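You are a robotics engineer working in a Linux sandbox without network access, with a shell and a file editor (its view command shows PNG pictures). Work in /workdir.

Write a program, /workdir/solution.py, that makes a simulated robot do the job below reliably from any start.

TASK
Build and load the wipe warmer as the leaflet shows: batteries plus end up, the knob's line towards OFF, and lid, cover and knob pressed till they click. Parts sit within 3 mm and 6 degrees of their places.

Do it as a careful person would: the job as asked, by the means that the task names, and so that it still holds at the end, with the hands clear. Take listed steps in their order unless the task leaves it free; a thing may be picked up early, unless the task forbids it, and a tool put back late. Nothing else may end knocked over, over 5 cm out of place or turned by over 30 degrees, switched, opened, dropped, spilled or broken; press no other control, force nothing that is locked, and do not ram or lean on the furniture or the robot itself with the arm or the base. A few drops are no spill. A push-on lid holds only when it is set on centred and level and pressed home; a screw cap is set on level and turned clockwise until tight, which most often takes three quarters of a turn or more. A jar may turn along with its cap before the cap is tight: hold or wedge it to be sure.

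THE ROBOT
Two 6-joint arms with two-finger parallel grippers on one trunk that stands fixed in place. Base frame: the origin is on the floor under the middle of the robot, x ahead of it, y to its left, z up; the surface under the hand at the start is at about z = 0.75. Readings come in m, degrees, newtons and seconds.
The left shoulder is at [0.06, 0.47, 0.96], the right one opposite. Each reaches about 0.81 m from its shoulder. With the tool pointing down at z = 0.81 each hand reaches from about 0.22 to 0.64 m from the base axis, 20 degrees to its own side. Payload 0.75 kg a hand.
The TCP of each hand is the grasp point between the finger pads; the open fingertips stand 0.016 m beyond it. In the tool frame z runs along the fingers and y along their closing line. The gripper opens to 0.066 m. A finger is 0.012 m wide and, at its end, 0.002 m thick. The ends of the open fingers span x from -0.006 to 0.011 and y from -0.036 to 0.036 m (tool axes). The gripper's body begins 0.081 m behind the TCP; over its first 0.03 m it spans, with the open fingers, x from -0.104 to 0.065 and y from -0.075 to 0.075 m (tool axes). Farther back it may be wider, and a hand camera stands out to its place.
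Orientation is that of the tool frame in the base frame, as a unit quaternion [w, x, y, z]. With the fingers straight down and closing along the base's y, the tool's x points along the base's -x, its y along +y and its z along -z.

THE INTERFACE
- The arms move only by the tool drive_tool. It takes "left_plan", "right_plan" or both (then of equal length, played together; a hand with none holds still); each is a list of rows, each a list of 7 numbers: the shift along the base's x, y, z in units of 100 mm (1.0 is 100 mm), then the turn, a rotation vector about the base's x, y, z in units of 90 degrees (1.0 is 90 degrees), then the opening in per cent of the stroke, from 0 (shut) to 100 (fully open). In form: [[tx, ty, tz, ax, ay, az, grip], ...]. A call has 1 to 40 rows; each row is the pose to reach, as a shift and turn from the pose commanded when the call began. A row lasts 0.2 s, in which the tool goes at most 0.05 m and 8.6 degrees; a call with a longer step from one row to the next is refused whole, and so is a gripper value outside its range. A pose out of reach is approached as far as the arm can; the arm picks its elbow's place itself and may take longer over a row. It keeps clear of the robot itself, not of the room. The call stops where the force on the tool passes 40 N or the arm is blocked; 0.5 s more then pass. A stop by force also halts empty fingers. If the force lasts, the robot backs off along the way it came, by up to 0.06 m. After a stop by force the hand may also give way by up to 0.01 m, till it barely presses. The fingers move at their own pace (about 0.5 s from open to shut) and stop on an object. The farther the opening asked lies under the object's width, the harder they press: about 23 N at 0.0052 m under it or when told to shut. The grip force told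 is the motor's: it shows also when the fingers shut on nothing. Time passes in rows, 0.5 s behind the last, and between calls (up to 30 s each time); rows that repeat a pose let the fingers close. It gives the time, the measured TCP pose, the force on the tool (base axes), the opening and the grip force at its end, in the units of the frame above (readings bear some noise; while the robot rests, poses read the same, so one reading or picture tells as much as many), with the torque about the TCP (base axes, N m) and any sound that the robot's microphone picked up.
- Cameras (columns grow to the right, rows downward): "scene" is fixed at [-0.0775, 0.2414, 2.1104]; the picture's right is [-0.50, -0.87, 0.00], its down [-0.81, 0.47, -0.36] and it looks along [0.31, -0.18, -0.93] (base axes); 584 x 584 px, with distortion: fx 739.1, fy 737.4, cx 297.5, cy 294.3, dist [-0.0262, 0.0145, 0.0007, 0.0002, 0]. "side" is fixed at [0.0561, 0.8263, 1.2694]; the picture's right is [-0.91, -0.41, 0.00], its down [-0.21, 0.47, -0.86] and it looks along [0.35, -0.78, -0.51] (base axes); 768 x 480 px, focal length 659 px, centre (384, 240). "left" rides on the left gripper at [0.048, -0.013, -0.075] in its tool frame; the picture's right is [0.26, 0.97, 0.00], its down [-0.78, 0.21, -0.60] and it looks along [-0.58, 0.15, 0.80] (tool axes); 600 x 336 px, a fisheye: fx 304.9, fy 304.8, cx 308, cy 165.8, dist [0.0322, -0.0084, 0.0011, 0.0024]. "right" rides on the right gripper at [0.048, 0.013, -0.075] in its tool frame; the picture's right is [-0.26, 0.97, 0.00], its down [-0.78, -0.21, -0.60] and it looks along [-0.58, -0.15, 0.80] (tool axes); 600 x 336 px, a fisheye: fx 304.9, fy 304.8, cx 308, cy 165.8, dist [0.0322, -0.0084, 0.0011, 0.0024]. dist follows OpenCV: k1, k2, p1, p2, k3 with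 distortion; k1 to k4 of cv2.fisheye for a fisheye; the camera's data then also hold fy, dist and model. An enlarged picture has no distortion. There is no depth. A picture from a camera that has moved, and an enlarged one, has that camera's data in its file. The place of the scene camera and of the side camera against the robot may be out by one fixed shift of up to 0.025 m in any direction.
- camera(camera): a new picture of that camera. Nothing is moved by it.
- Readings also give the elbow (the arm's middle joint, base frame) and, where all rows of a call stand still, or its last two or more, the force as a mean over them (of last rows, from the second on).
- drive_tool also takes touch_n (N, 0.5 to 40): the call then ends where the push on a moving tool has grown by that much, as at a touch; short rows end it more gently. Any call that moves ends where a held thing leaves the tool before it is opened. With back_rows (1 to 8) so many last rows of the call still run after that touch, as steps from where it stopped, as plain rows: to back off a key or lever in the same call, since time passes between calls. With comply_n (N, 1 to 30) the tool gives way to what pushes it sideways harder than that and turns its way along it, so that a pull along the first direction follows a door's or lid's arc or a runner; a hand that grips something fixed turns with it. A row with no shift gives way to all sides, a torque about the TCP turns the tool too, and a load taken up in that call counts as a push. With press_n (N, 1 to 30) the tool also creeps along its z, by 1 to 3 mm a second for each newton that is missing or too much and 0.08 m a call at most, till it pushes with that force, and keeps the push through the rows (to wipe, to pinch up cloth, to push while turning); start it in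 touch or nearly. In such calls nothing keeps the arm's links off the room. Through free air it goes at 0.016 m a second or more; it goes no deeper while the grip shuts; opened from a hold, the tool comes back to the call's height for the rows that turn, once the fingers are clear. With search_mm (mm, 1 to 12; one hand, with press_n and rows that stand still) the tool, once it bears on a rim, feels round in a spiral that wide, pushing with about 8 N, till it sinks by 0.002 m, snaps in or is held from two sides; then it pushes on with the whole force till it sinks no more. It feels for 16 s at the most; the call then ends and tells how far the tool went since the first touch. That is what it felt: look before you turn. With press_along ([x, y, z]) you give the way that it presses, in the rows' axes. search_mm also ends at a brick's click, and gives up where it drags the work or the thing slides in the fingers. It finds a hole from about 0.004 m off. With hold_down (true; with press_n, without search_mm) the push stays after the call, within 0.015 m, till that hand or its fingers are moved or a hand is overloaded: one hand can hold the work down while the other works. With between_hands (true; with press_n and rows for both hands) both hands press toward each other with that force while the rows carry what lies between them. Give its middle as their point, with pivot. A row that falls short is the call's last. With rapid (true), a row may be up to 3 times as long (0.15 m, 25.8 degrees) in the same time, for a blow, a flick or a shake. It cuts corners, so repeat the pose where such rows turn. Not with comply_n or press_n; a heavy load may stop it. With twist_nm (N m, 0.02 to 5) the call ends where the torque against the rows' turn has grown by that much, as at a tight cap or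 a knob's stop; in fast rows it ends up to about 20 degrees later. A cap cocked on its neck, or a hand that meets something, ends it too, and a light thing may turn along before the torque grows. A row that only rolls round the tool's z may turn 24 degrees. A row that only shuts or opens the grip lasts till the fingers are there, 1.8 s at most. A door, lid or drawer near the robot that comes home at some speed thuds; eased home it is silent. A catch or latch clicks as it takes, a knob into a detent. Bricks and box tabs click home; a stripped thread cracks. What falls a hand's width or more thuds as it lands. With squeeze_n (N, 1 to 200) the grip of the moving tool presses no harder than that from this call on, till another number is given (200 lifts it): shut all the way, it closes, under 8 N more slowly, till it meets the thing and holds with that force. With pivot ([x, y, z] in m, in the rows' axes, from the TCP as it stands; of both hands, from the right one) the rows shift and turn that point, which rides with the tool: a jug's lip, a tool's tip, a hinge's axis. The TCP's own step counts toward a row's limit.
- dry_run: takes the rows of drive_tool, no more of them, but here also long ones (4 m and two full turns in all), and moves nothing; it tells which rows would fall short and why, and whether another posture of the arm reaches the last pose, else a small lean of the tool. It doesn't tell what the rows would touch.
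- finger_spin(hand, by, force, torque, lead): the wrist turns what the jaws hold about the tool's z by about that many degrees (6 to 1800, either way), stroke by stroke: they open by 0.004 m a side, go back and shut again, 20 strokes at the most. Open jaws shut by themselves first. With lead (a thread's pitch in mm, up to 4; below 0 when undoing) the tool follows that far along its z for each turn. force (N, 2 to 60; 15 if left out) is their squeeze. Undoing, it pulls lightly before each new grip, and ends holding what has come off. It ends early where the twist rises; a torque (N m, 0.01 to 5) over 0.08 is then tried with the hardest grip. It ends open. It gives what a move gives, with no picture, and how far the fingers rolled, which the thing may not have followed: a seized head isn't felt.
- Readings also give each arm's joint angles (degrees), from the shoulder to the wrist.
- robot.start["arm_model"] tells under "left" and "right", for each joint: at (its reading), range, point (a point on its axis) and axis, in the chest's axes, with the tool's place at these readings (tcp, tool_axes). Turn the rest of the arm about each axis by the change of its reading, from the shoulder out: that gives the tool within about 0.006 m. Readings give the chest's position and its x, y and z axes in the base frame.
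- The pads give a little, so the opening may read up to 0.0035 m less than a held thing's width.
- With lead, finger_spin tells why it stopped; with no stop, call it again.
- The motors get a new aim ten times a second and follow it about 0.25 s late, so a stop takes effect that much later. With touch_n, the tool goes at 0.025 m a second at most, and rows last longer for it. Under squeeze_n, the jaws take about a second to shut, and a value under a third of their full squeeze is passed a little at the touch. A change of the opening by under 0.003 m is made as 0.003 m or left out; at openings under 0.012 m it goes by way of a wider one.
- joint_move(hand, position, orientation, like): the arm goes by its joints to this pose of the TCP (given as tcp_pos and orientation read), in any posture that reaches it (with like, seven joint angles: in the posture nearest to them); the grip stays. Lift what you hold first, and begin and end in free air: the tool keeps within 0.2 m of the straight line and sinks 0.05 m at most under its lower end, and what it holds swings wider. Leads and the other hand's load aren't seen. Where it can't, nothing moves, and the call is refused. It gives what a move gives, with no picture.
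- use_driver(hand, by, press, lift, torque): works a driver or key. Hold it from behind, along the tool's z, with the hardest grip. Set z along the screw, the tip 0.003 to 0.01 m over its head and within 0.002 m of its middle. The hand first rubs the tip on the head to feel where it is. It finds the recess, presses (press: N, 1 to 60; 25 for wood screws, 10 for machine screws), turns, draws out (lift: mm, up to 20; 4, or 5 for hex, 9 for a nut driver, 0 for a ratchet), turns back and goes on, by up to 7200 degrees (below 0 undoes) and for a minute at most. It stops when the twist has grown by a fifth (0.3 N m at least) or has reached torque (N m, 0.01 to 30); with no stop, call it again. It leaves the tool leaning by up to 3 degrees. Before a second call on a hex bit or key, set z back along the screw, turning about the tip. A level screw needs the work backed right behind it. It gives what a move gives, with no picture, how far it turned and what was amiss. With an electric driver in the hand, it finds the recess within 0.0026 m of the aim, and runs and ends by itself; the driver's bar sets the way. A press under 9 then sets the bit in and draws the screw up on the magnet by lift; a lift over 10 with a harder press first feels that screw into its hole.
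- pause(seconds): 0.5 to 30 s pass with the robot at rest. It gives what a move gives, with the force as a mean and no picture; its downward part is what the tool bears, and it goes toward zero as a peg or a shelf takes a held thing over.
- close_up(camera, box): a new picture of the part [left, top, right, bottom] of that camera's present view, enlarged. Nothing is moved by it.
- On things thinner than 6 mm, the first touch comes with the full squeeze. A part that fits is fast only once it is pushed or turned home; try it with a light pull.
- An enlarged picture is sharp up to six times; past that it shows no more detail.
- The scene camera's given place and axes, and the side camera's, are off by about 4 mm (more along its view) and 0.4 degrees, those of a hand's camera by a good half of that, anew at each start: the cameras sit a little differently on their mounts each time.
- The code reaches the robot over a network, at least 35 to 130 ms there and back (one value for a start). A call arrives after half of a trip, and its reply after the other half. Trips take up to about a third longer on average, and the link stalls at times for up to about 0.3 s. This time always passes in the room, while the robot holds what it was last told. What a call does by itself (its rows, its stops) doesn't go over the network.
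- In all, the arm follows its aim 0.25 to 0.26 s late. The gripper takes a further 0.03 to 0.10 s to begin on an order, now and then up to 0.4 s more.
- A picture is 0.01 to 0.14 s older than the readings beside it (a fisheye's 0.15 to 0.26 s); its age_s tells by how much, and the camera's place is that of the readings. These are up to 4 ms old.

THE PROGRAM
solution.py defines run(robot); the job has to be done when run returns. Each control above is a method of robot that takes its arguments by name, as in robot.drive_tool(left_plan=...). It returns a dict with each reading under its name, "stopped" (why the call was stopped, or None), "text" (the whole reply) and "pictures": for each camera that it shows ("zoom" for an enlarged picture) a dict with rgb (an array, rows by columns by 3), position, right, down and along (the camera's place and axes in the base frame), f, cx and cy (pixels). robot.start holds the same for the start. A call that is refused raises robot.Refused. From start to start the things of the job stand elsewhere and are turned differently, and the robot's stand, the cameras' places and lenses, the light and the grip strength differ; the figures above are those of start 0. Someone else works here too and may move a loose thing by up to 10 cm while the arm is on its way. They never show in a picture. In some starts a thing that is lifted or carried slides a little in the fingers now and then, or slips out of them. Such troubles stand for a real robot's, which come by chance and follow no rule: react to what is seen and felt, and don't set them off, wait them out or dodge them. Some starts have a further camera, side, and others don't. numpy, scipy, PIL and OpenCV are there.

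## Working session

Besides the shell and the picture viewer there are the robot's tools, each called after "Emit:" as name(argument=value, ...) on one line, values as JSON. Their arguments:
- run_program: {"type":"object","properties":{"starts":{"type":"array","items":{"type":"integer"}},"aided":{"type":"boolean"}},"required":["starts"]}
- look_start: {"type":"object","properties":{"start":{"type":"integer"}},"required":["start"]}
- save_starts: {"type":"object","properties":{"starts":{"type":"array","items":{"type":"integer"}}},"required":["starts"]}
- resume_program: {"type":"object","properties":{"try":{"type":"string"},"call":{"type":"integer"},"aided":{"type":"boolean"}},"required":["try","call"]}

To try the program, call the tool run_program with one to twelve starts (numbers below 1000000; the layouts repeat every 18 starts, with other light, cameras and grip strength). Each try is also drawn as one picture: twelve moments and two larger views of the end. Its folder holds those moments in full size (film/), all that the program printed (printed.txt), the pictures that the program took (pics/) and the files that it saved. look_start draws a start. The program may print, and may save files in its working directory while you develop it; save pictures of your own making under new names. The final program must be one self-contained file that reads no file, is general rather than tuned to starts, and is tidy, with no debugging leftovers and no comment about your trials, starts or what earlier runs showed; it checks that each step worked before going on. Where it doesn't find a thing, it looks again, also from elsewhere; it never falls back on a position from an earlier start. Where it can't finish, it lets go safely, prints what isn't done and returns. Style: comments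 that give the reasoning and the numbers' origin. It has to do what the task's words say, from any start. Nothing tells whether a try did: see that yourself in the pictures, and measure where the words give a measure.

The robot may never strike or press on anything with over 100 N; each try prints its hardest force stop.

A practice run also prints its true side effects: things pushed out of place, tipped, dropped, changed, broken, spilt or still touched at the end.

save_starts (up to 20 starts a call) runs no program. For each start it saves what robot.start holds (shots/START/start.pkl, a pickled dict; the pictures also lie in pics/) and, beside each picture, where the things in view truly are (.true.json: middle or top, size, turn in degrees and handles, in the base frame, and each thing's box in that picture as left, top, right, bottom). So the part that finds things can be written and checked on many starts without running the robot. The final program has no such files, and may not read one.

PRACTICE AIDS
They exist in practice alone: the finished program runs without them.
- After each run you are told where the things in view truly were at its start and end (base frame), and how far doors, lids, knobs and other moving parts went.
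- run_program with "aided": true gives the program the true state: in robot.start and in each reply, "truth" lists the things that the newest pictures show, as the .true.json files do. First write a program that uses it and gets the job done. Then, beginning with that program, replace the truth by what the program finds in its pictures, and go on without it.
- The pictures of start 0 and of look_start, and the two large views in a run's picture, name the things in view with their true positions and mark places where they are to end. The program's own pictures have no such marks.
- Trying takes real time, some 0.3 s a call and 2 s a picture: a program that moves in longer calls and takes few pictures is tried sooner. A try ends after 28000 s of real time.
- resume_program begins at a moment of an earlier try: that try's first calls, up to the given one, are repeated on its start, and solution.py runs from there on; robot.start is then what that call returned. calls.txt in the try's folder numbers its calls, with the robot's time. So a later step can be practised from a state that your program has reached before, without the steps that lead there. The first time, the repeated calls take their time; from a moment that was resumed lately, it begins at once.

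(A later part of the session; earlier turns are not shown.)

Emit:
run_program(starts=[103,105,106,93,95,107], aided=true)

```text
start 103: the program ran to its end; ended at 514 s after 172 calls; force stops 0; side effects: none; picture: runs/016_start103/film.png
truly, at the start (base frame, m): warmer housing middle [0.404, -0.032, 0.788], turned -94.0 degrees; heater plate middle [0.401, 0.319, 0.767], turned -95.0 degrees; twin tub middle [0.54, 0.305, 0.776], turned -95.0 degrees; wipe stack middle [0.389, 0.187, 0.769], turned -95.0 degrees; press plate middle [0.303, -0.428, 0.761], turned -98.0 degrees; wipe stack middle [0.528, 0.174, 0.769], turned -95.0 degrees; press plate middle [0.442, -0.447, 0.761], turned -98.0 degrees; battery middle [0.295, -0.237, 0.779], turned -98.0 degrees; battery middle [0.359, -0.246, 0.779], turned -98.0 degrees; warmer lid middle [0.463, -0.313, 0.77], turned -98.0 degrees; battery cover middle [0.316, -0.302, 0.764], turned -98.0 degrees; heat knob middle [0.307, -0.365, 0.763], turned -98.0 degrees; parts tray middle [0.385, -0.35, 0.757], turned -98.0 degrees; parts tray middle [0.466, 0.262, 0.757], turned -95.0 degrees; wipe warmer leaflet middle [0.686, -0.06, 0.883], turned -95.0 degrees; wet wipe middle [0.683, -0.347, 0.759], its own corners [[0.696, -0.329, 0.756], [0.733, -0.31, 0.753], [0.63, -0.389, 0.772], [0.637, -0.402, 0.75]], 27% lying open
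truly, at the end (base frame, m): warmer housing middle [0.404, -0.032, 0.788], turned -94.0 degrees; heater plate middle [0.406, 0.006, 0.771], turned -94.0 degrees; twin tub middle [0.406, 0.006, 0.784], turned -95.0 degrees; wipe stack middle [0.409, 0.042, 0.781], turned -95.0 degrees; press plate middle [0.303, -0.428, 0.761], turned -98.0 degrees; wipe stack middle [0.528, 0.178, 0.769], turned -95.0 degrees; press plate middle [0.442, -0.447, 0.761], turned -98.0 degrees; battery middle [0.295, -0.237, 0.779], turned -98.0 degrees; battery middle [0.359, -0.246, 0.779], turned -98.0 degrees; warmer lid middle [0.463, -0.313, 0.77], turned -98.0 degrees; battery cover middle [0.316, -0.302, 0.764], turned -98.0 degrees; heat knob middle [0.307, -0.365, 0.763], turned -98.0 degrees
truly, parts that move: navy bottle lid turns from 0 (shut) to 150 (open) degrees: -0 at the start, -0 to -0 on the way, -0 at the end; yellow bottle lid turns from 0 (shut) to 150 (open) degrees: -0 at the start, -0 to -0 on the way, -0 at the end
Wipe stack, attempt 1: injected drop
Wipe stack, attempt 2: the wipe stack can't be set in as it is held
Wipe stack, attempt 3: the wipe stack can't be set in as it is held
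Wipe stack, attempt 4: the wipe stack can't be set in as it is held
Wipe stack, attempt 5: the wipe stack can't be set in as it is held
Not done, these are not in: wipe stack, wipe stack, press plate, press plate, lid, battery, battery, battery cover, knob

start 105: the program ran to its end; ended at 362 s after 106 calls; force stops 0; side effects: none; picture: runs/016_start105/film.png
truly, at the start (base frame, m): warmer housing middle [0.374, 0.023, 0.788], turned -38.0 degrees; heater plate middle [0.356, 0.365, 0.767], turned -95.0 degrees; twin tub middle [0.495, 0.353, 0.776], turned -95.0 degrees; wipe stack middle [0.344, 0.233, 0.769], turned -95.0 degrees; press plate middle [0.267, -0.413, 0.761], turned -97.0 degrees; wipe stack middle [0.484, 0.221, 0.769], turned -95.0 degrees; press plate middle [0.405, -0.431, 0.761], turned -97.0 degrees; battery middle [0.256, -0.222, 0.779], turned -97.0 degrees; battery middle [0.321, -0.23, 0.779], turned -97.0 degrees; warmer lid middle [0.425, -0.296, 0.77], turned -97.0 degrees; battery cover middle [0.278, -0.287, 0.764], turned -97.0 degrees; heat knob middle [0.27, -0.35, 0.763], turned -97.0 degrees; parts tray middle [0.347, -0.335, 0.757], turned -97.0 degrees; parts tray middle [0.421, 0.309, 0.757], turned -95.0 degrees; wipe warmer leaflet middle [0.646, -0.023, 0.883], turned -95.0 degrees
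truly, at the end (base frame, m): warmer housing middle [0.374, 0.023, 0.788], turned -38.0 degrees; heater plate middle [0.345, 0.046, 0.771], turned 142.0 degrees; twin tub middle [0.396, 0.146, 0.805], turned 155.0 degrees; wipe stack middle [0.344, 0.234, 0.769], turned -95.0 degrees; press plate middle [0.267, -0.413, 0.761], turned -97.0 degrees; wipe stack middle [0.484, 0.221, 0.769], turned -95.0 degrees; press plate middle [0.405, -0.431, 0.761], turned -97.0 degrees; battery middle [0.256, -0.222, 0.779], turned -97.0 degrees; battery middle [0.321, -0.23, 0.779], turned -97.0 degrees; warmer lid middle [0.425, -0.296, 0.77], turned -97.0 degrees; battery cover middle [0.278, -0.287, 0.764], turned -97.0 degrees; heat knob middle [0.27, -0.35, 0.763], turned -97.0 degrees
truly, parts that move: yellow bottle lid turns from 0 (shut) to 150 (open) degrees: -0 at the start, -0 to -0 on the way, -0 at the end
Heater plate, attempt 1: injected drop
Twin tub, attempt 1: injected drop
Twin tub, attempt 2: the twin tub is not where it was expected
Twin tub, attempt 3: the twin tub is not where it was expected
Twin tub, attempt 4: the twin tub is not where it was expected
Twin tub, attempt 5: the twin tub is not where it was expected
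Not done, these are not in: twin tub, wipe stack, wipe stack, press plate, press plate, lid, battery, battery, battery cover, knob

start 106: the program ran to its end; ended at 943 s after 388 calls; force stops 0; side effects: none; picture: runs/016_start106/film.png
truly, at the start (base frame, m): warmer housing middle [0.402, 0.018, 0.788], turned -32.0 degrees; heater plate middle [0.351, 0.351, 0.767], turned -90.0 degrees; twin tub middle [0.491, 0.35, 0.776], turned -90.0 degrees; wipe stack middle [0.351, 0.219, 0.769], turned -90.0 degrees; press plate middle [0.333, -0.363, 0.761], turned -88.0 degrees; wipe stack middle [0.491, 0.218, 0.769], turned -90.0 degrees; press plate middle [0.473, -0.358, 0.761], turned -88.0 degrees; battery middle [0.291, -0.176, 0.779], turned -88.0 degrees; battery middle [0.356, -0.174, 0.779], turned -88.0 degrees; warmer lid middle [0.47, -0.222, 0.77], turned -88.0 degrees; battery cover middle [0.323, -0.237, 0.764], turned -88.0 degrees; heat knob middle [0.325, -0.3, 0.763], turned -88.0 degrees; parts tray middle [0.399, -0.272, 0.757], turned -88.0 degrees; parts tray middle [0.421, 0.3, 0.757], turned -90.0 degrees; wipe warmer leaflet middle [0.67, 0.0, 0.883], turned -90.0 degrees
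truly, at the end (base frame, m): warmer housing middle [0.402, 0.018, 0.788], turned -32.0 degrees; heater plate middle [0.37, 0.038, 0.771], turned 148.0 degrees; twin tub middle [0.37, 0.038, 0.784], turned 148.0 degrees; wipe stack middle [0.401, 0.019, 0.781], turned 148.0 degrees; press plate middle [0.399, 0.02, 0.803], turned -32.0 degrees; wipe stack middle [0.341, 0.057, 0.781], turned 148.0 degrees; press plate middle [0.34, 0.056, 0.803], turned -32.0 degrees; battery middle [0.535, -0.067, 0.763], turned -78.0 degrees; battery middle [0.467, -0.018, 0.803], turned -85.0 degrees; warmer lid middle [0.369, 0.038, 0.824], turned -32.0 degrees; battery cover middle [0.323, -0.237, 0.764], turned -88.0 degrees; heat knob middle [0.325, -0.3, 0.763], turned -88.0 degrees
truly, parts that move: yellow bottle lid turns from 0 (shut) to 150 (open) degrees: -0 at the start, -0 to -0 on the way, -0 at the end; navy bottle lid turns from 0 (shut) to 150 (open) degrees: -0 at the start, -0 to -0 on the way, -0 at the end
Press plate, attempt 1: injected drop
Press plate, attempt 1: injected drop
Lid, attempt 1: injected drop
Battery, attempt 1: injected drop
Battery, attempt 1: the battery is not where it was expected
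Battery, attempt 2: the battery is not where it was expected
Battery, attempt 3: the battery is not where it was expected
Battery, attempt 4: the battery is not where it was expected
Battery, attempt 5: the battery is not where it was expected
Not done, these are not in: battery, battery cover, knob

start 93: the program ran to its end; ended at 584 s after 149 calls; force stops 0; side effects: none; picture: runs/016_start93/film.png
truly, at the start (base frame, m): warmer housing middle [0.374, 0.049, 0.788], turned 114.0 degrees; heater plate middle [0.264, 0.38, 0.767], turned -83.0 degrees; twin tub middle [0.403, 0.396, 0.776], turned -83.0 degrees; wipe stack middle [0.279, 0.249, 0.769], turned -83.0 degrees; press plate middle [0.334, -0.327, 0.761], turned -84.0 degrees; wipe stack middle [0.418, 0.265, 0.769], turned -83.0 degrees; press plate middle [0.473, -0.311, 0.761], turned -84.0 degrees; battery middle [0.278, -0.144, 0.779], turned -84.0 degrees; battery middle [0.343, -0.137, 0.779], turned -84.0 degrees; warmer lid middle [0.46, -0.176, 0.77], turned -84.0 degrees; battery cover middle [0.315, -0.202, 0.764], turned -84.0 degrees; heat knob middle [0.322, -0.265, 0.763], turned -84.0 degrees; parts tray middle [0.394, -0.231, 0.757], turned -84.0 degrees; wipe warmer leaflet middle [0.622, 0.069, 0.883], turned -83.0 degrees; parts tray middle [0.339, 0.339, 0.757], turned -83.0 degrees; wet wipe middle [0.678, -0.212, 0.759], its own corners [[0.688, -0.192, 0.756], [0.72, -0.165, 0.753], [0.635, -0.264, 0.772], [0.645, -0.275, 0.75]], 27% lying open
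truly, at the end (base frame, m): warmer housing middle [0.374, 0.049, 0.788], turned 114.0 degrees; heater plate middle [0.38, 0.035, 0.802], turned -66.0 degrees; twin tub middle [0.403, 0.396, 0.776], turned -83.0 degrees; wipe stack middle [0.279, 0.249, 0.769], turned -83.0 degrees; press plate middle [0.334, -0.327, 0.761], turned -84.0 degrees; wipe stack middle [0.418, 0.265, 0.769], turned -83.0 degrees; press plate middle [0.473, -0.311, 0.761], turned -84.0 degrees; battery middle [0.278, -0.144, 0.779], turned -84.0 degrees; battery middle [0.343, -0.137, 0.779], turned -84.0 degrees; warmer lid middle [0.46, -0.176, 0.77], turned -84.0 degrees; battery cover middle [0.315, -0.202, 0.764], turned -84.0 degrees; heat knob middle [0.322, -0.265, 0.763], turned -84.0 degrees
truly, parts that move: yellow bottle lid turns from 0 (shut) to 150 (open) degrees: -0 at the start, -0 to -0 on the way, -0 at the end; navy bottle lid turns from 0 (shut) to 150 (open) degrees: -0 at the start, -0 to -0 on the way, -0 at the end
Heater plate, attempt 1: injected drop
Heater plate, attempt 2: the heater plate is not where it was expected
Heater plate, attempt 3: the fingers closed to 0.0 mm, not to 5.0
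Heater plate, attempt 4: the fingers closed to 0.0 mm, not to 5.0
Heater plate, attempt 5: the heater plate is not where it was expected
Not done, these are not in: heater plate, twin tub, wipe stack, wipe stack, press plate, press plate, lid, battery, battery, battery cover, knob

start 95: the program ran to its end; ended at 401 s after 129 calls; force stops 0; side effects: none; picture: runs/016_start95/film.png
truly, at the start (base frame, m): warmer housing middle [0.482, -0.053, 0.788], turned -69.0 degrees; heater plate middle [0.454, 0.295, 0.767], turned -100.0 degrees; twin tub middle [0.592, 0.272, 0.776], turned -100.0 degrees; wipe stack middle [0.432, 0.165, 0.769], turned -100.0 degrees; press plate middle [0.328, -0.411, 0.761], turned -100.0 degrees; wipe stack middle [0.57, 0.141, 0.769], turned -100.0 degrees; press plate middle [0.466, -0.434, 0.761], turned -100.0 degrees; battery middle [0.325, -0.22, 0.779], turned -100.0 degrees; battery middle [0.389, -0.231, 0.779], turned -100.0 degrees; warmer lid middle [0.491, -0.301, 0.77], turned -100.0 degrees; battery cover middle [0.344, -0.286, 0.764], turned -100.0 degrees; heat knob middle [0.334, -0.348, 0.763], turned -100.0 degrees; parts tray middle [0.412, -0.336, 0.757], turned -100.0 degrees; parts tray middle [0.515, 0.234, 0.757], turned -100.0 degrees
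truly, at the end (base frame, m): warmer housing middle [0.39, -0.037, 0.788], turned -99.0 degrees; heater plate middle [0.428, 0.172, 0.797], turned -99.0 degrees; twin tub middle [0.592, 0.272, 0.776], turned -100.0 degrees; wipe stack middle [0.432, 0.165, 0.769], turned -100.0 degrees; press plate middle [0.328, -0.411, 0.761], turned -100.0 degrees; wipe stack middle [0.57, 0.141, 0.769], turned -100.0 degrees; press plate middle [0.466, -0.434, 0.761], turned -100.0 degrees; battery middle [0.325, -0.22, 0.779], turned -100.0 degrees; battery middle [0.389, -0.231, 0.779], turned -100.0 degrees; warmer lid middle [0.491, -0.301, 0.77], turned -100.0 degrees; battery cover middle [0.344, -0.286, 0.764], turned -100.0 degrees; heat knob middle [0.334, -0.348, 0.763], turned -100.0 degrees
truly, parts that move: cream bottle lid turns from 0 (shut) to 150 (open) degrees: -0 at the start, -0 to -0 on the way, -0 at the end
Heater plate, attempt 1: injected drop
Heater plate, attempt 2: the heater plate is not where it was expected
Heater plate, attempt 3: the heater plate is not where it was expected
Heater plate, attempt 4: the heater plate is not where it was expected
Heater plate, attempt 5: the heater plate is not where it was expected
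Not done, these are not in: heater plate, twin tub, wipe stack, wipe stack, press plate, press plate, lid, battery, battery, battery cover, knob

start 107: the program ran to its end; ended at 2142 s after 873 calls; force stops 0; side effects: none; picture: runs/016_start107/film.png
truly, at the start (base frame, m): warmer housing middle [0.41, 0.1, 0.788], turned -78.0 degrees; heater plate middle [0.314, 0.409, 0.767], turned -80.0 degrees; twin tub middle [0.452, 0.432, 0.776], turned -80.0 degrees; wipe stack middle [0.337, 0.278, 0.769], turned -80.0 degrees; press plate middle [0.425, -0.354, 0.761], turned -79.0 degrees; wipe stack middle [0.475, 0.302, 0.769], turned -80.0 degrees; press plate middle [0.563, -0.328, 0.761], turned -79.0 degrees; battery middle [0.356, -0.176, 0.779], turned -79.0 degrees; battery middle [0.42, -0.164, 0.779], turned -79.0 degrees; warmer lid middle [0.54, -0.194, 0.77], turned -79.0 degrees; battery cover middle [0.397, -0.231, 0.764], turned -79.0 degrees; heat knob middle [0.409, -0.293, 0.763], turned -79.0 degrees; parts tray middle [0.478, -0.254, 0.757], turned -79.0 degrees; parts tray middle [0.392, 0.371, 0.757], turned -80.0 degrees; wipe warmer leaflet middle [0.689, 0.118, 0.883], turned -80.0 degrees; yellow bottle lid middle [0.817, 0.197, 0.907], turned to -0.0 degrees (shut 0.0, open 150.0)
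truly, at the end (base frame, m): warmer housing middle [0.353, -0.005, 0.788], turned -79.0 degrees; heater plate middle [0.344, 0.032, 0.771], turned -79.0 degrees; twin tub middle [0.345, 0.032, 0.784], turned -79.0 degrees; wipe stack middle [0.353, -0.002, 0.781], turned -79.0 degrees; press plate middle [0.41, -0.279, 0.774], turned -79.0 degrees; wipe stack middle [0.34, 0.065, 0.781], turned -79.0 degrees; press plate middle [0.351, -0.003, 0.803], turned -79.0 degrees; battery middle [0.402, -0.071, 0.803], turned -90.0 degrees; battery middle [0.373, -0.077, 0.803], turned -86.0 degrees; warmer lid middle [0.345, 0.032, 0.824], turned -79.0 degrees; battery cover middle [0.347, -0.202, 0.77], turned 147.0 degrees; heat knob middle [0.409, -0.292, 0.763], turned -79.0 degrees
truly, parts that move: yellow bottle lid turns from 0 (shut) to 150 (open) degrees: -0 at the start, -0 to -0 on the way, -0 at the end; navy bottle lid turns from 0 (shut) to 150 (open) degrees: -0 at the start, -0 to -0 on the way, -0 at the end
Heater plate, attempt 1: injected drop
Twin tub, attempt 1: injected drop
Press plate, attempt 1: injected drop
Press plate, attempt 2: the fingers closed to 0.0 mm, not to 44.0
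Press plate, attempt 3: the fingers closed to 0.0 mm, not to 44.0
Press plate, attempt 4: the fingers closed to 0.0 mm, not to 22.0
Press plate, attempt 1: injected drop
Lid, attempt 1: injected drop
Battery, attempt 1: injected drop
Battery, attempt 1: injected drop
Battery cover, attempt 1: injected drop
Battery cover, attempt 2: the battery cover stays on the rim of its place
Battery cover, attempt 3: the battery cover stays on the rim of its place
Battery cover, attempt 4: the battery cover stays on the rim of its place
Battery cover, attempt 5: the fingers did not get to their place
Not done, these are not in: battery cover, knob
```

```bash
cd /workdir && ls && wc -l src/*.py && cat build.sh && cat src/a_base.py src/b_shape.py
```

```text
bak
build.sh
explib.py
geo.py
mont.py
old
pics
runs
rv.py
shots
solution.py
src
start0
stats.py
sub.py
tmp
truth18.pkl
   95 src/a_base.py
  136 src/b_shape.py
  214 src/c_parts.py
  167 src/d_vision.py
  113 src/e_search.py
   88 src/g_kin.py
   68 src/h_hand.py
  212 src/i_arm.py
  147 src/j_bench.py
  193 src/k_plan.py
   83 src/l_calibrate.py
  255 src/m_transfer.py
  182 src/p_job.py
   62 src/z_dev.py
 2015 total
#!/bin/bash
# build.sh [final]
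cd /workdir
if [ "$1" = final ]; then cat src/[a-y]_*.py | grep -v '#DEV' > solution.py; else cat src/[a-z]_*.py > solution.py; fi
python3 -c "import solution" 
import copy
from dataclasses import dataclass, replace
from itertools import product

import cv2
import numpy as np
from scipy.optimize import least_squares
from scipy.sparse import coo_matrix
from scipy.sparse.csgraph import dijkstra
from scipy.spatial import ConvexHull, cKDTree
from scipy.spatial.transform import Rotation

# ----------------------------------------------------------------------------
# Poses. Lengths are in mm, angles in degrees, poses are 4 x 4 matrices.
# ----------------------------------------------------------------------------

RAD = np.pi / 180
UP = np.array([0.0, 0.0, 1.0])


def shift(x=0.0, y=0.0, z=0.0):
    pose = np.eye(4)
    pose[:3, 3] = x, y, z
    return pose


def turn(x=0.0, y=0.0, z=0.0):
    """The turn by this rotation vector."""
    pose = np.eye(4)
    pose[:3, :3] = cv2.Rodrigues(np.array([x, y, z], float) * RAD)[0]
    return pose


def flat(x, y, z, yaw):
    """The pose of a thing that stands level."""
    return shift(x, y, z) @ turn(z=yaw)


def levelled(pose, z):
    return flat(*pose[:2, 3], z, yaw_of(pose))


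def inv(pose):
    out = np.eye(4)
    out[:3, :3] = pose[:3, :3].T
    out[:3, 3] = -out[:3, :3] @ pose[:3, 3]
    return out


def apply(pose, points):
    return np.asarray(points, float) @ pose[:3, :3].T + pose[:3, 3]


def moved(pose, step):
    """The pose after a shift (step[:3]) and a turn about its own origin (step[3:])."""
    out = turn(*step[3:]) @ pose
    out[:3, 3] = pose[:3, 3] + step[:3]
    return out


def between(start, end):
    """The step for which moved(start, step) is end."""
    spin = Rotation.from_matrix(end[:3, :3] @ start[:3, :3].T).as_rotvec(degrees=True)
    return np.concatenate([end[:3, 3] - start[:3, 3], spin])


def yaw_of(pose):
    return np.arctan2(pose[1, 0], pose[0, 0]) / RAD


def tilt_of(pose):
    return np.arccos(np.clip(pose[2, 2], -1, 1)) / RAD


def wrap(angle, period=360.0):
    return (angle + period / 2) % period - period / 2


def norm(vectors):
    return np.linalg.norm(vectors, axis=-1)


def unit(vectors):
    return vectors / np.maximum(norm(vectors), 1e-9)[..., None]


def spread(sigma, frame, pose):
    """A pose's errors as columns, where they are independent shifts and turns of another frame."""
    axes = frame[:3, :3]
    swing = np.cross(axes.T, pose[:3, 3] - frame[:3, 3]).T * RAD
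    return np.block([[axes, swing], [np.zeros((3, 3)), axes]]) * np.asarray(sigma, float)


class Trouble(Exception):
    """A step did not go as it should."""


# ----------------------------------------------------------------------------
# Shapes: the edges that a camera can see, and the blocks that hide them.
# ----------------------------------------------------------------------------

def outline(sx, sy, radius, step):
    """Points and outward normals round a rectangle with rounded corners."""
    points, normals = [], []
    corners = np.array([[1, 1], [-1, 1], [-1, -1], [1, -1]]) * [sx / 2 - radius, sy / 2 - radius]
    for k in range(4):
        out = np.array([np.cos(k * np.pi / 2), np.sin(k * np.pi / 2)])
        side = corners[k] - corners[k - 1]
        count = int(round(norm(side) / step))
        for i in range(count):
            points.append(corners[k - 1] + side * (i + 0.5) / count + radius * out)
            normals.append(out)
        count = int(round(radius * np.pi / 2 / step))
        for i in range(count):
            angle = (k + (i + 0.5) / count) * np.pi / 2
            normals.append(np.array([np.cos(angle), np.sin(angle)]))
            points.append(corners[k] + radius * normals[-1])
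    return np.array(points), np.array(normals)


class Shape:
    """A rigid thing, with its origin under the middle of its foot."""

    def __init__(self, size, step=2.5):
        self.size = np.array(size, float)
        self.middle = self.size * UP / 2
        self.step = step
        # An edge sample: point, tangent, normal of its side face, bevel,
        # +1 / -1 / 0 for a top edge / foot edge / mark, and weight.
        self.edges = np.zeros((0, 12))
        self.posts = []
        self.blocks = np.zeros((0, 2, 3))
        self.colour, self.spots = None, np.zeros((0, 3))
        self.pointer = None       # the shape of a line that alone tells how the thing is turned

    def paint(self, colour, z, places):
        """Spots on the top that show the thing's colour."""
        self.colour, self.spots = colour, np.array([(x, y, z) for x, y in places], float)

    def ring(self, sx, sy, radius, z, at=(0, 0), bevel=0.0, up=1, inner=False, weight=1.0, keep=None):
        """A level edge round a rounded rectangle (or a circle)."""
        points, normals = outline(sx, sy, radius, self.step)
        rows = np.zeros((len(points), 12))
        rows[:, :2] = points + at
        rows[:, 2] = z
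        rows[:, 3], rows[:, 4] = -normals[:, 1], normals[:, 0]
        rows[:, 6:8] = -normals if inner else normals
        rows[:, 9:] = bevel, up, weight
        if keep is not None:
            rows = rows[keep(rows[:, 0], rows[:, 1])]
        self.edges = np.vstack([self.edges, rows])

    def line(self, start, end, weight=1.0):
        start, end = np.array(start, float), np.array(end, float)
        count = max(1, int(round(norm(end - start) / self.step)))
        rows = np.zeros((count, 12))
        rows[:, :3] = start + np.outer((np.arange(count) + 0.5) / count, end - start)
        rows[:, 3:6] = unit(end - start)
        rows[:, 11] = weight
        self.edges = np.vstack([self.edges, rows])

    def corners(self, sx, sy, radius, z0, z1, at=(0, 0), weight=1.0):
        """Upright rounded corners; where they show as outline depends on the camera's place."""
        for quadrant in np.array(list(product((-1, 1), repeat=2))):
            foot = np.append(at + quadrant * (sx / 2 - radius, sy / 2 - radius), z0)
            self.posts.append((foot, quadrant, radius, z1 - z0, weight))

    def block(self, sx, sy, radius, z0, z1, at=(0, 0)):
        """Solid matter; rounded corners are filled with a few crossed boxes."""
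        for angle in (20, 45, 70) if radius > 2 else (45,):
            hx = sx / 2 - radius * (1 - np.cos(angle * RAD))
            hy = sy / 2 - radius * (1 - np.sin(angle * RAD))
            box = [[at[0] - hx, at[1] - hy, z0], [at[0] + hx, at[1] + hy, z1]]
            self.blocks = np.concatenate([self.blocks, [box]])

    def walls(self, sx, sy, radius, thick, z0, z1, at=(0, 0)):
        """Four walls round a hollow."""
        cut = 2 * min(radius, thick) * 0.7
        for side in (-1, 1):
            self.block(thick, sy - cut, 0, z0, z1, (at[0] + side * (sx - thick) / 2, at[1]))
            self.block(sx - cut, thick, 0, z0, z1, (at[0], at[1] + side * (sy - thick) / 2))

    def add(self, other, offset, weight=1.0):
        """Take in another shape, set at this offset."""
        edges = other.edges.copy()
        edges[:, :3] += offset
        edges[:, 11] *= weight
        self.edges = np.vstack([self.edges, edges])
        self.blocks = np.concatenate([self.blocks, other.blocks + offset])
        self.posts += [(foot + offset, *rest, share * weight) for foot, *rest, share in other.posts]

    def hides(self, points, eye, grow):
        """Which points the blocks, grown by so many mm, hide from the eye (all in own axes)."""
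        ray = eye - points
        ray[np.abs(ray) < 1e-6] = 1e-6
        low = (self.blocks[None, :, 0] - grow - points[:, None]) / ray[:, None]
        high = (self.blocks[None, :, 1] + grow - points[:, None]) / ray[:, None]
        enter, leave = np.minimum(low, high).max(2), np.maximum(low, high).min(2)
        return ((enter < leave) & (leave > 0) & (enter < 1)).any(1)

    def distance(self, points):
        """How far points (in own axes) are from the blocks and the room under them."""
        under, over = self.blocks[:, 0] - points[..., None, :], points[..., None, :] - self.blocks[:, 1]
        under[..., 2] = 0
        return norm(np.maximum(np.maximum(under, over), 0)).min(-1)

    def seen_from(self, eye):
        """Points, tangents and weights of the edges that show from there (in own axes)."""
        point, tangent, side = self.edges[:, :3], self.edges[:, 3:6], self.edges[:, 6:9]
        bevel, up, weight = self.edges[:, 9:].T
        top = np.outer(up, UP)
        sight = eye - point
        side_shows, top_shows = (side * sight).sum(1) > 0, (top * sight).sum(1) > 0
        bevel_shows = ((side + top) * sight).sum(1) > 0
        # A bevel has two edges. As an outline the outer one counts; between
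        # two faces that both show, its middle stands for both, with less weight.
        crease = side_shows & top_shows
        share = np.where(crease, 0.5, np.where(top_shows, bevel_shows, ~bevel_shows))
        exact = point - bevel[:, None] * (share[:, None] * top + (1 - share[:, None]) * side)
        parts = [(point, exact, tangent, np.where(crease & (bevel > 0.4), 0.4, 1.0) * weight)]
        for foot, quadrant, radius, height, post_weight in self.posts:
            towards = (eye - foot)[:2]
            half = np.arccos(min(1.0, radius / max(norm(towards), 1e-6)))
            for angle in np.arctan2(towards[1], towards[0]) + np.array([-half, half]):
                out = np.array([np.cos(angle), np.sin(angle), 0])
                if (out[:2] * quadrant >= 0).all():
                    post = foot + radius * out + np.outer(np.arange(self.step / 2, height, self.step), UP)
                    parts.append((post, post, np.tile(UP, (len(post), 1)), np.full(len(post), post_weight)))
        point, exact, tangent, weight = (np.concatenate(column) for column in zip(*parts))
        shows = ~self.hides(point, eye, -0.15)
        return exact[shows], tangent[shows], weight[shows]
```

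```bash
cd /workdir && cat src/c_parts.py src/d_vision.py
```

```text
# ----------------------------------------------------------------------------
# The kit. Its sizes were measured in close pictures, to about 0.3 mm.
# ----------------------------------------------------------------------------

CAVITY_X = -38.0     # middle of the housing's cavity; the control block lies towards +x
CONTROL_X = 75.0
WELL_X = 35.1        # the tub's two wells lie this far either side of its middle
RIM_Z = 64.0
SHAFT_Y = -35.8
TRAY_FLOOR = 4.0


def housing_shape():
    shape = Shape((226, 116, 76))
    cavity, bay, shaft = (CAVITY_X, 0), (CONTROL_X, 20), (CONTROL_X, SHAFT_Y)
    shape.ring(150, 116, 9, RIM_Z, cavity, keep=lambda x, y: x < 35)
    shape.ring(76, 116, 0, RIM_Z, (CONTROL_X, 0), keep=lambda x, y: x > 38)
    shape.ring(133, 99, 0, 62.8, cavity, inner=True)
    shape.ring(136.2, 102.2, 0, RIM_Z, cavity, up=0, weight=0.5)
    shape.ring(226, 116, 8, 0, up=-1, bevel=0.5, weight=0.3)
    shape.corners(150, 116, 9, 5, 63, cavity, weight=0.6)
    shape.ring(36, 66.6, 3, 70, bay, bevel=0.7, weight=0.7)
    shape.ring(29.7, 60.8, 0, 70, bay, bevel=0.7, inner=True, weight=0.7)
    shape.ring(36, 66.6, 3, RIM_Z, bay, up=-1, weight=0.5)
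    for y in (5, 35):
        shape.ring(27, 27, 13.5, RIM_Z, (CONTROL_X, y), inner=True)
    shape.ring(8, 8, 4, 76, shaft, bevel=0.8)
    shape.corners(8, 8, 4, 65, 75, shaft)
    shape.walls(150, 116, 9, 8.3, 0, 62.7, cavity)
    shape.walls(150, 116, 9, 6.7, 0, RIM_Z, cavity)
    shape.block(226, 116, 9, 0, 8)
    shape.block(76, 116, 0, 0, RIM_Z, (CONTROL_X, 0))
    shape.walls(35.8, 66.4, 3, 2.8, 60, 70, bay)
    shape.block(7.6, 7.6, 3.8, 60, 76, shaft)
    shape.paint("white", RIM_Z, [(x, y) for x in (45, 105) for y in (-52, 0, 52)])
    return shape


def heater_shape():
    shape = Shape((131, 97, 26))
    shape.ring(131, 97, 4, 4, bevel=0.6)
    shape.ring(5, 60, 0, 26, bevel=1)
    shape.ring(5, 60, 0, 4, up=-1, weight=0.3)
    shape.corners(5, 60, 1, 4, 25)
    shape.block(131, 97, 4, 0, 4)
    shape.block(4.9, 59.9, 1, 0, 26)
    shape.paint("metal", 4, [(x, y) for x in (-50, -25, 25, 50) for y in (-35, 0, 35)])
    return shape


def tub_shape():
    shape = Shape((131, 97, 44))
    for well in ((-WELL_X, 0), (WELL_X, 0)):
        shape.ring(60.8, 97, 3, 44, well, keep=lambda x, y: abs(x) > 6)
        shape.ring(55, 91.3, 1, 42.8, well, inner=True)
        shape.ring(57.4, 93.7, 1, 44, well, up=0, weight=0.5)
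        shape.ring(60.8, 97, 3, 0, well, bevel=0.5, up=-1, weight=0.5)
        shape.corners(60.8, 97, 3, 1, 43, well)
        shape.walls(60.8, 97, 3, 2.8, 0, 42.7, well)
        shape.block(60.8, 97, 3, 0, 3, well)
    shape.block(12, 94, 0, 30, 44)
    shape.paint("purple", 44, [(x, y) for x in (-35, 0, 35) for y in (-30, 0, 30)])
    return shape


def stack_shape():
    shape = Shape((53, 89, 30))
    shape.ring(53, 89, 4, 30)
    shape.ring(53, 89, 4, 0, up=-1, weight=0.5)
    shape.corners(53, 89, 4, 1, 29)
    shape.block(52.9, 88.9, 4, 0, 30)
    # A press plate has the same outline; half of the spots lie where that has its hole.
    shape.paint("white", 30, [(k * x, k * y) for k in (1, 3.5) for x in (-4, 4) for y in (-10, 0, 10)])
    return shape


def plate_shape():
    shape = Shape((53, 89, 15), step=2)
    shape.ring(53, 89, 0, 3, bevel=0.3)
    shape.ring(22, 44, 5, 15, bevel=0.7)
    shape.ring(16, 38, 2.5, 15, bevel=0.7, inner=True)
    shape.ring(22, 44, 5, 3, up=-1, weight=0.3)
    shape.block(53, 89, 0, 0, 3)
    shape.walls(21.9, 43.9, 5, 2.9, 0, 15)
    shape.paint("metal", 3, [(x, y) for x in (-19, 19) for y in (-36, -12, 12, 36)])
    return shape


def lid_shape():
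    shape = Shape((146, 112, 32))
    shape.ring(146, 112, 8, 10, bevel=0.7)
    shape.ring(146, 112, 8, 6, bevel=0.7, up=-1)
    for x in (-35, 35):
        shape.ring(22, 48, 10, 11.5, (x, 0), up=0)
    shape.ring(12, 60, 2, 32, bevel=2, weight=0.5)
    shape.block(146, 112, 8, 6, 10)
    shape.block(11.9, 59.9, 2, 10, 32)
    shape.paint("purple", 10, [(x, y) for x in (-60, -16, 16, 60) for y in (-44, 0, 44)])
    return shape


def battery_shape():
    shape = Shape((26, 26, 50), step=1.5)
    shape.ring(26, 26, 13, 47.4, bevel=0.4)
    shape.ring(26, 26, 13, 33.8, up=0)        # the green band marks the plus end
    shape.ring(26, 26, 13, 0, up=-1, bevel=0.4)
    shape.ring(7, 7, 3.5, 50, bevel=0.5)
    shape.corners(26, 26, 13, 1, 47)
    shape.block(25.8, 25.8, 12.9, 0, 47.4)
    shape.paint("green", 42, outline(16, 16, 8, 6)[0])
    return shape


def cover_shape():
    shape = Shape((43, 74, 20), step=2)
    shape.ring(43, 74, 3, 20, bevel=1)
    shape.ring(43, 74, 3, 0, up=-1, bevel=0.3, weight=0.5)
    shape.corners(43, 74, 3, 1, 19)
    shape.block(42.9, 73.9, 3, 0, 20)
    shape.paint("purple", 20, [(x, y) for x in (-14, 0, 14) for y in (-28, -10, 10, 28)])
    return shape


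def knob_shape():
    shape = Shape((28, 28, 18), step=1.2)
    shape.ring(26.1, 26.1, 13.05, 17.2)
    shape.ring(28.6, 28.6, 14.3, 0, up=-1, weight=0.5)
    shape.corners(27.1, 27.1, 13.55, 2, 15, weight=0.5)
    shape.pointer = Shape(shape.size, step=0.5)
    for x in (-1.5, 1.5):                     # the white line points along the knob's -y
        shape.line((x, -1.7, 17.3), (x, -13.2, 17.3), weight=2)
        shape.pointer.line((x, -3, 17.3), (x, -12, 17.3), weight=8)
    shape.line((-1.2, -1.7, 17.3), (1.2, -1.7, 17.3), weight=2)
    shape.block(25.9, 25.9, 12.95, 0, 17.2)
    shape.paint("dark", 17.2, [(-8, -3), (8, -3), (-6, 6), (6, 6), (0, 4), (0, 9)])
    return shape


def tray_shape():
    shape = Shape((270, 300, 14), step=5)
    shape.ring(270, 300, 14, 13)
    shape.walls(269.9, 299.9, 14, 6, 0, 13)
    shape.block(268, 298, 14, 0, TRAY_FLOOR - 2)
    shape.paint("tray", 13, outline(262, 292, 14, 40)[0])
    return shape


def leaflet_shape():
    """A page that leans back by 30 degrees, towards +y; the origin is on its lower edge."""
    shape = Shape((420, 306, 265), step=8)
    corners = [(-210, 0, 1), (210, 0, 1), (210, 153, 265), (-210, 153, 265)]
    for k in range(4):
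        shape.line(corners[k - 1], corners[k])
    for y in np.arange(5, 150, 10.0):
        shape.block(420, 10, 0, 0, (y - 5) * 265 / 153 + 0.5, (0, y))
    shape.paint("white", 7, [(x, 4) for x in range(-200, 201, 40)])
    return shape


def table_shape():
    shape = Shape((3000, 3000, 0))
    shape.block(3000, 3000, 0, -30, -2)       # a little low, so that it hides no foot edge
    return shape


@dataclass(eq=False)
class Kind:
    name: str
    shape: Shape
    symmetry: float = 360.0    # it looks the same after this turn
    grips: tuple = ()          # (direction in its own frame, width) along which the fingers may close
    tips: float = 0.0          # height of the fingertips over its foot
    mouth: float = 0.0         # height of its foot over its seat where it meets its hole
    drop: float = 0.0          # height of its foot over its seat where the fingers have to let go
    clicks: bool = False
    toppled: tuple = ()        # how else it may lie after a fall, and still be picked up


def round_grips(width):
    return tuple((direction, width) for direction in range(0, 180, 30))


TABLE = Kind("table", table_shape())
HOUSING = Kind("housing", housing_shape())
TRAY = Kind("tray", tray_shape(), 180)
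LEAFLET = Kind("leaflet", leaflet_shape())
HEATER = Kind("heater plate", heater_shape(), 180, ((0, 5),), tips=9, mouth=56)
TUB = Kind("twin tub", tub_shape(), 180, ((0, 15.2),), tips=27, mouth=52)
# No finger fits beside a stack or a battery in its well, so these slide the last bit.
STACK = Kind("wipe stack", stack_shape(), 180, ((0, 53),), tips=18.5, mouth=40, drop=32)
PLATE = Kind("press plate", plate_shape(), 180, ((0, 22), (90, 44)), tips=5.5, mouth=10)
LID = Kind("lid", lid_shape(), 180, ((0, 12),), tips=15, mouth=6, clicks=True)
BATTERY = Kind("battery", battery_shape(), 30, round_grips(26), tips=33, mouth=42, drop=13,
               toppled=(shift(y=25, z=13) @ turn(x=90),))
COVER = Kind("battery cover", cover_shape(), 180, ((0, 43),), tips=7, mouth=6, clicks=True)
KNOB = Kind("knob", knob_shape(), 360, round_grips(27), tips=6, mouth=12, clicks=True)

# The leaflet's steps in their order, each with its seat in the housing. OFF is
# printed on the housing's -y side, so the knob sits with the housing's own yaw.
STEPS = (
    (HEATER, shift(CAVITY_X, 0, 8)),
    (TUB, shift(CAVITY_X, 0, 12)),
    (STACK, shift(CAVITY_X - WELL_X, 0, 15.5)),
    (STACK, shift(CAVITY_X + WELL_X, 0, 15.5)),
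    (PLATE, shift(CAVITY_X - WELL_X, 0, 45.5)),
    (PLATE, shift(CAVITY_X + WELL_X, 0, 45.5)),
    (LID, shift(CAVITY_X, 0, 58)),
    (BATTERY, shift(CONTROL_X, 5, 28)),
    (BATTERY, shift(CONTROL_X, 35, 28)),
    (COVER, shift(CONTROL_X, 20, RIM_Z)),
    (KNOB, shift(CONTROL_X, SHAFT_Y, RIM_Z)),
)


# ----------------------------------------------------------------------------
# Pictures, and fitting a shape's edges to them.
# ----------------------------------------------------------------------------

def camera_pose(picture):
    pose = np.eye(4)
    axes = np.array([picture["right"], picture["down"], picture["along"]], float).T
    pose[:3, :3] = Rotation.from_matrix(axes).as_matrix()
    pose[:3, 3] = np.asarray(picture["position"], float) * 1000
    return pose


class View:
    """An enlarged picture (so without distortion) and where its camera stands."""

    def __init__(self, picture, pose):
        self.rgb = np.ascontiguousarray(picture["rgb"])
        self.f = float(picture["f"])
        self.centre = np.array([picture["cx"], picture["cy"]], float) - 0.5
        self.pose = pose
        self.size = np.array(self.rgb.shape[1::-1])
        self.free = np.full(self.rgb.shape[:2], 255, np.uint8)    # 0 where the fingers are
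        self.smooth = cv2.GaussianBlur(self.rgb.astype(np.float32), (0, 0), 0.9)
        self.gx = cv2.Scharr(self.smooth, cv2.CV_32F, 1, 0, scale=1 / 32)
        self.gy = cv2.Scharr(self.smooth, cv2.CV_32F, 0, 1, scale=1 / 32)
        self.grain = float(np.median(norm(self.gx[::4, ::4])))

    def project(self, points):
        """Pixels and depths of points given in the base frame."""
        local = apply(inv(self.pose), points)
        depth = np.maximum(local[..., 2], 1e-3)
        return self.centre + self.f * local[..., :2] / depth[..., None], depth

    def shows(self, pixels, margin=3):
        inside = ((pixels > margin) & (pixels < self.size - 1 - margin)).all(-1)
        spot = np.where(inside[..., None], pixels, 0).round().astype(int)
        return inside & (self.free[spot[..., 1], spot[..., 0]] > 0)

    def hidden(self, points, others, grow=1.2):
        """Which points lie behind the other things, given as (shape, pose)."""
        gone = np.zeros(len(points), bool)
        for shape, pose in others:
            back = inv(pose)
            gone |= shape.hides(apply(back, points), apply(back, self.pose[:3, 3]), grow)
        return gone


def sample(image, pixels):
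    """Bilinear values of an image at an array of pixels."""
    grid = pixels.reshape(len(pixels), -1, 2).astype(np.float32)
    values = cv2.remap(image, grid, None, cv2.INTER_LINEAR, borderMode=cv2.BORDER_CONSTANT)
    return values.reshape(pixels.shape[:-1] + image.shape[2:])


class Edges:
    """The edge samples of a shape that a view should show at some pose."""

    def __init__(self, view, shape, pose, others=()):
        own, tangent, weight = shape.seen_from(apply(inv(pose), view.pose[:3, 3]))
        points = apply(pose, own)
        pixel, depth = view.project(points)
        along = view.project(apply(pose, own + tangent))[0] - pixel
        keep = (depth > 15) & view.shows(pixel)
        keep[keep] = ~view.hidden(points[keep], others)
        # Samples closer than some 4 pixels see the same grain, so they share their weight.
        weight = weight * np.minimum(1, norm(along) * shape.step / 4)
        self.own, self.pixel, self.weight = own[keep], pixel[keep], weight[keep]
        self.along = unit(along[keep])
        self.across = self.along[:, ::-1] * (-1, 1)

    def strength(self, view, reach):
        """How strong a parallel edge is at each whole pixel within reach, across each sample."""
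        across = np.arange(-reach, reach + 1)[None, :, None, None] * self.across[:, None, None]
        along = np.array([-2.0, 0.0, 2.0])[None, None, :, None] * self.along[:, None, None]
        spots = self.pixel[:, None, None] + across + along
        gx, gy = sample(view.gx, spots).mean(2), sample(view.gy, spots).mean(2)
        nx, ny = self.across[:, 0, None, None], self.across[:, 1, None, None]
        strength = norm(gx * nx + gy * ny) - 1.5 * norm(gy * nx - gx * ny)
        return strength * view.shows(spots[:, :, 1], 1)

    def candidates(self, view, reach, count=4):
        """Offsets (pixels) and merits (0 to 1) of the strongest edges near each sample."""
        strength = self.strength(view, reach + 1)
        before, here, after = strength[:, :-2], strength[:, 1:-1], strength[:, 2:]
        floor = 0.4 + 0.8 * view.grain
        peak = np.where((here > before) & (here >= after) & (here > floor), here - floor, 0)
        fine = 0.5 * (before - after) / np.minimum(before - 2 * here + after, -1e-6)
        best = np.argsort(-peak, axis=1)[:, :count]
        peak = np.take_along_axis(peak, best, 1)
        offset = best - reach + np.clip(np.take_along_axis(fine, best, 1), -0.5, 0.5)
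        merit = peak / (peak + floor) * np.sqrt(peak / np.maximum(peak[:, :1], 1e-6))
        return offset, merit


class Fit:
    """A pose, the share of its edges that were found, and its information matrix."""

    def __init__(self, pose, score=0.0, support=0.0, information=None):
        self.pose, self.score, self.support = pose, score, support
        self.information = np.zeros((6, 6)) if information is None else information

    @property
    def merit(self):
        return self.support * self.score


def fit_edges(view, shape, guess, errors, others=(), reaches=(10, 5, 3), start=None):
    """Pull a shape's edges onto the picture's.

    errors tells how far the pose may lie from the guess (see spread). Each
    sample is drawn to the nearby edges by a bell curve that narrows from
    round to round, so stray edges lose their pull.
    """
    prior = np.linalg.inv(errors @ errors.T)
    pose = guess if start is None else start
    axes = view.pose[:3, :3]
    for reach in reaches:
        edges = Edges(view, shape, pose, others)
        if len(edges.own) < 8:
            return Fit(pose)
        offset, merit = edges.candidates(view, reach)
        for width in np.geomspace(0.6 * reach, max(0.9, 0.25 * reach), 5):
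            points = apply(pose, edges.own)
            pixel, depth = view.project(points)
            miss = offset - ((pixel - edges.pixel) * edges.across).sum(1)[:, None]
            pull = merit * np.exp(-0.5 * (miss / width) ** 2)
            total = pull.sum(1)
            miss = (pull * miss).sum(1) / np.maximum(total, 1e-9)
            weight = edges.weight * total / (total + 0.25) / (1.5 * width) ** 2
            lean = ((pixel - view.centre) * edges.across).sum(1)
            slope = np.column_stack([edges.across * view.f, -lean]) / depth[:, None] @ axes.T
            jacobian = np.hstack([slope, np.cross(points - pose[:3, 3], slope) * RAD])
            information = jacobian.T @ (weight[:, None] * jacobian)
            wanted = jacobian.T @ (weight * miss) + prior @ between(pose, guess)
            pose = moved(pose, np.linalg.solve(information + prior, wanted))
    support = float((edges.weight * np.minimum(1, total / 0.4)).sum())
    return Fit(pose, support / edges.weight.sum(), support, information)


def best_fit(view, shape, guess, errors, others=(), tries=8, reaches=(20, 10, 5, 3)):
    """The best of several fits from starts scattered round the guess; a clear one ends the search."""
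    scatter = np.random.default_rng(0).normal(size=(tries, 6))
    best, best_merit = Fit(guess), -np.inf
    for k in range(tries):
        start = moved(guess, errors @ scatter[k] * (k > 0))
        if k % 4 == 3:
            start = moved(best.pose, errors @ scatter[k] / 3)
        fit = fit_edges(view, shape, guess, errors, others, reaches, start)
        strain = norm(np.linalg.solve(errors, between(guess, fit.pose)))
        merit = fit.merit - 0.3 * strain ** 2
        if merit > best_merit:
            best, best_merit = fit, merit
        if best.score > 0.88:
            break
    return best


def by_pointer(view, shape, pose):
    """The pose, turned to the direction of the shape's pointer. The line's place is left free, for
    an error of 0.3 mm in the middle of a knob would make 2 degrees of it."""
    if shape.pointer is None:
        return pose
    errors = spread((2, 0.05, 0.05, 0.02, 0.02, 40), pose @ shift(*shape.pointer.edges[:, :3].mean(0)), pose)
    line = fit_edges(view, shape.pointer, pose, errors, reaches=(4, 3, 3))
    return pose @ turn(z=yaw_of(inv(pose) @ line.pose)) if line.score > 0.7 else pose
```

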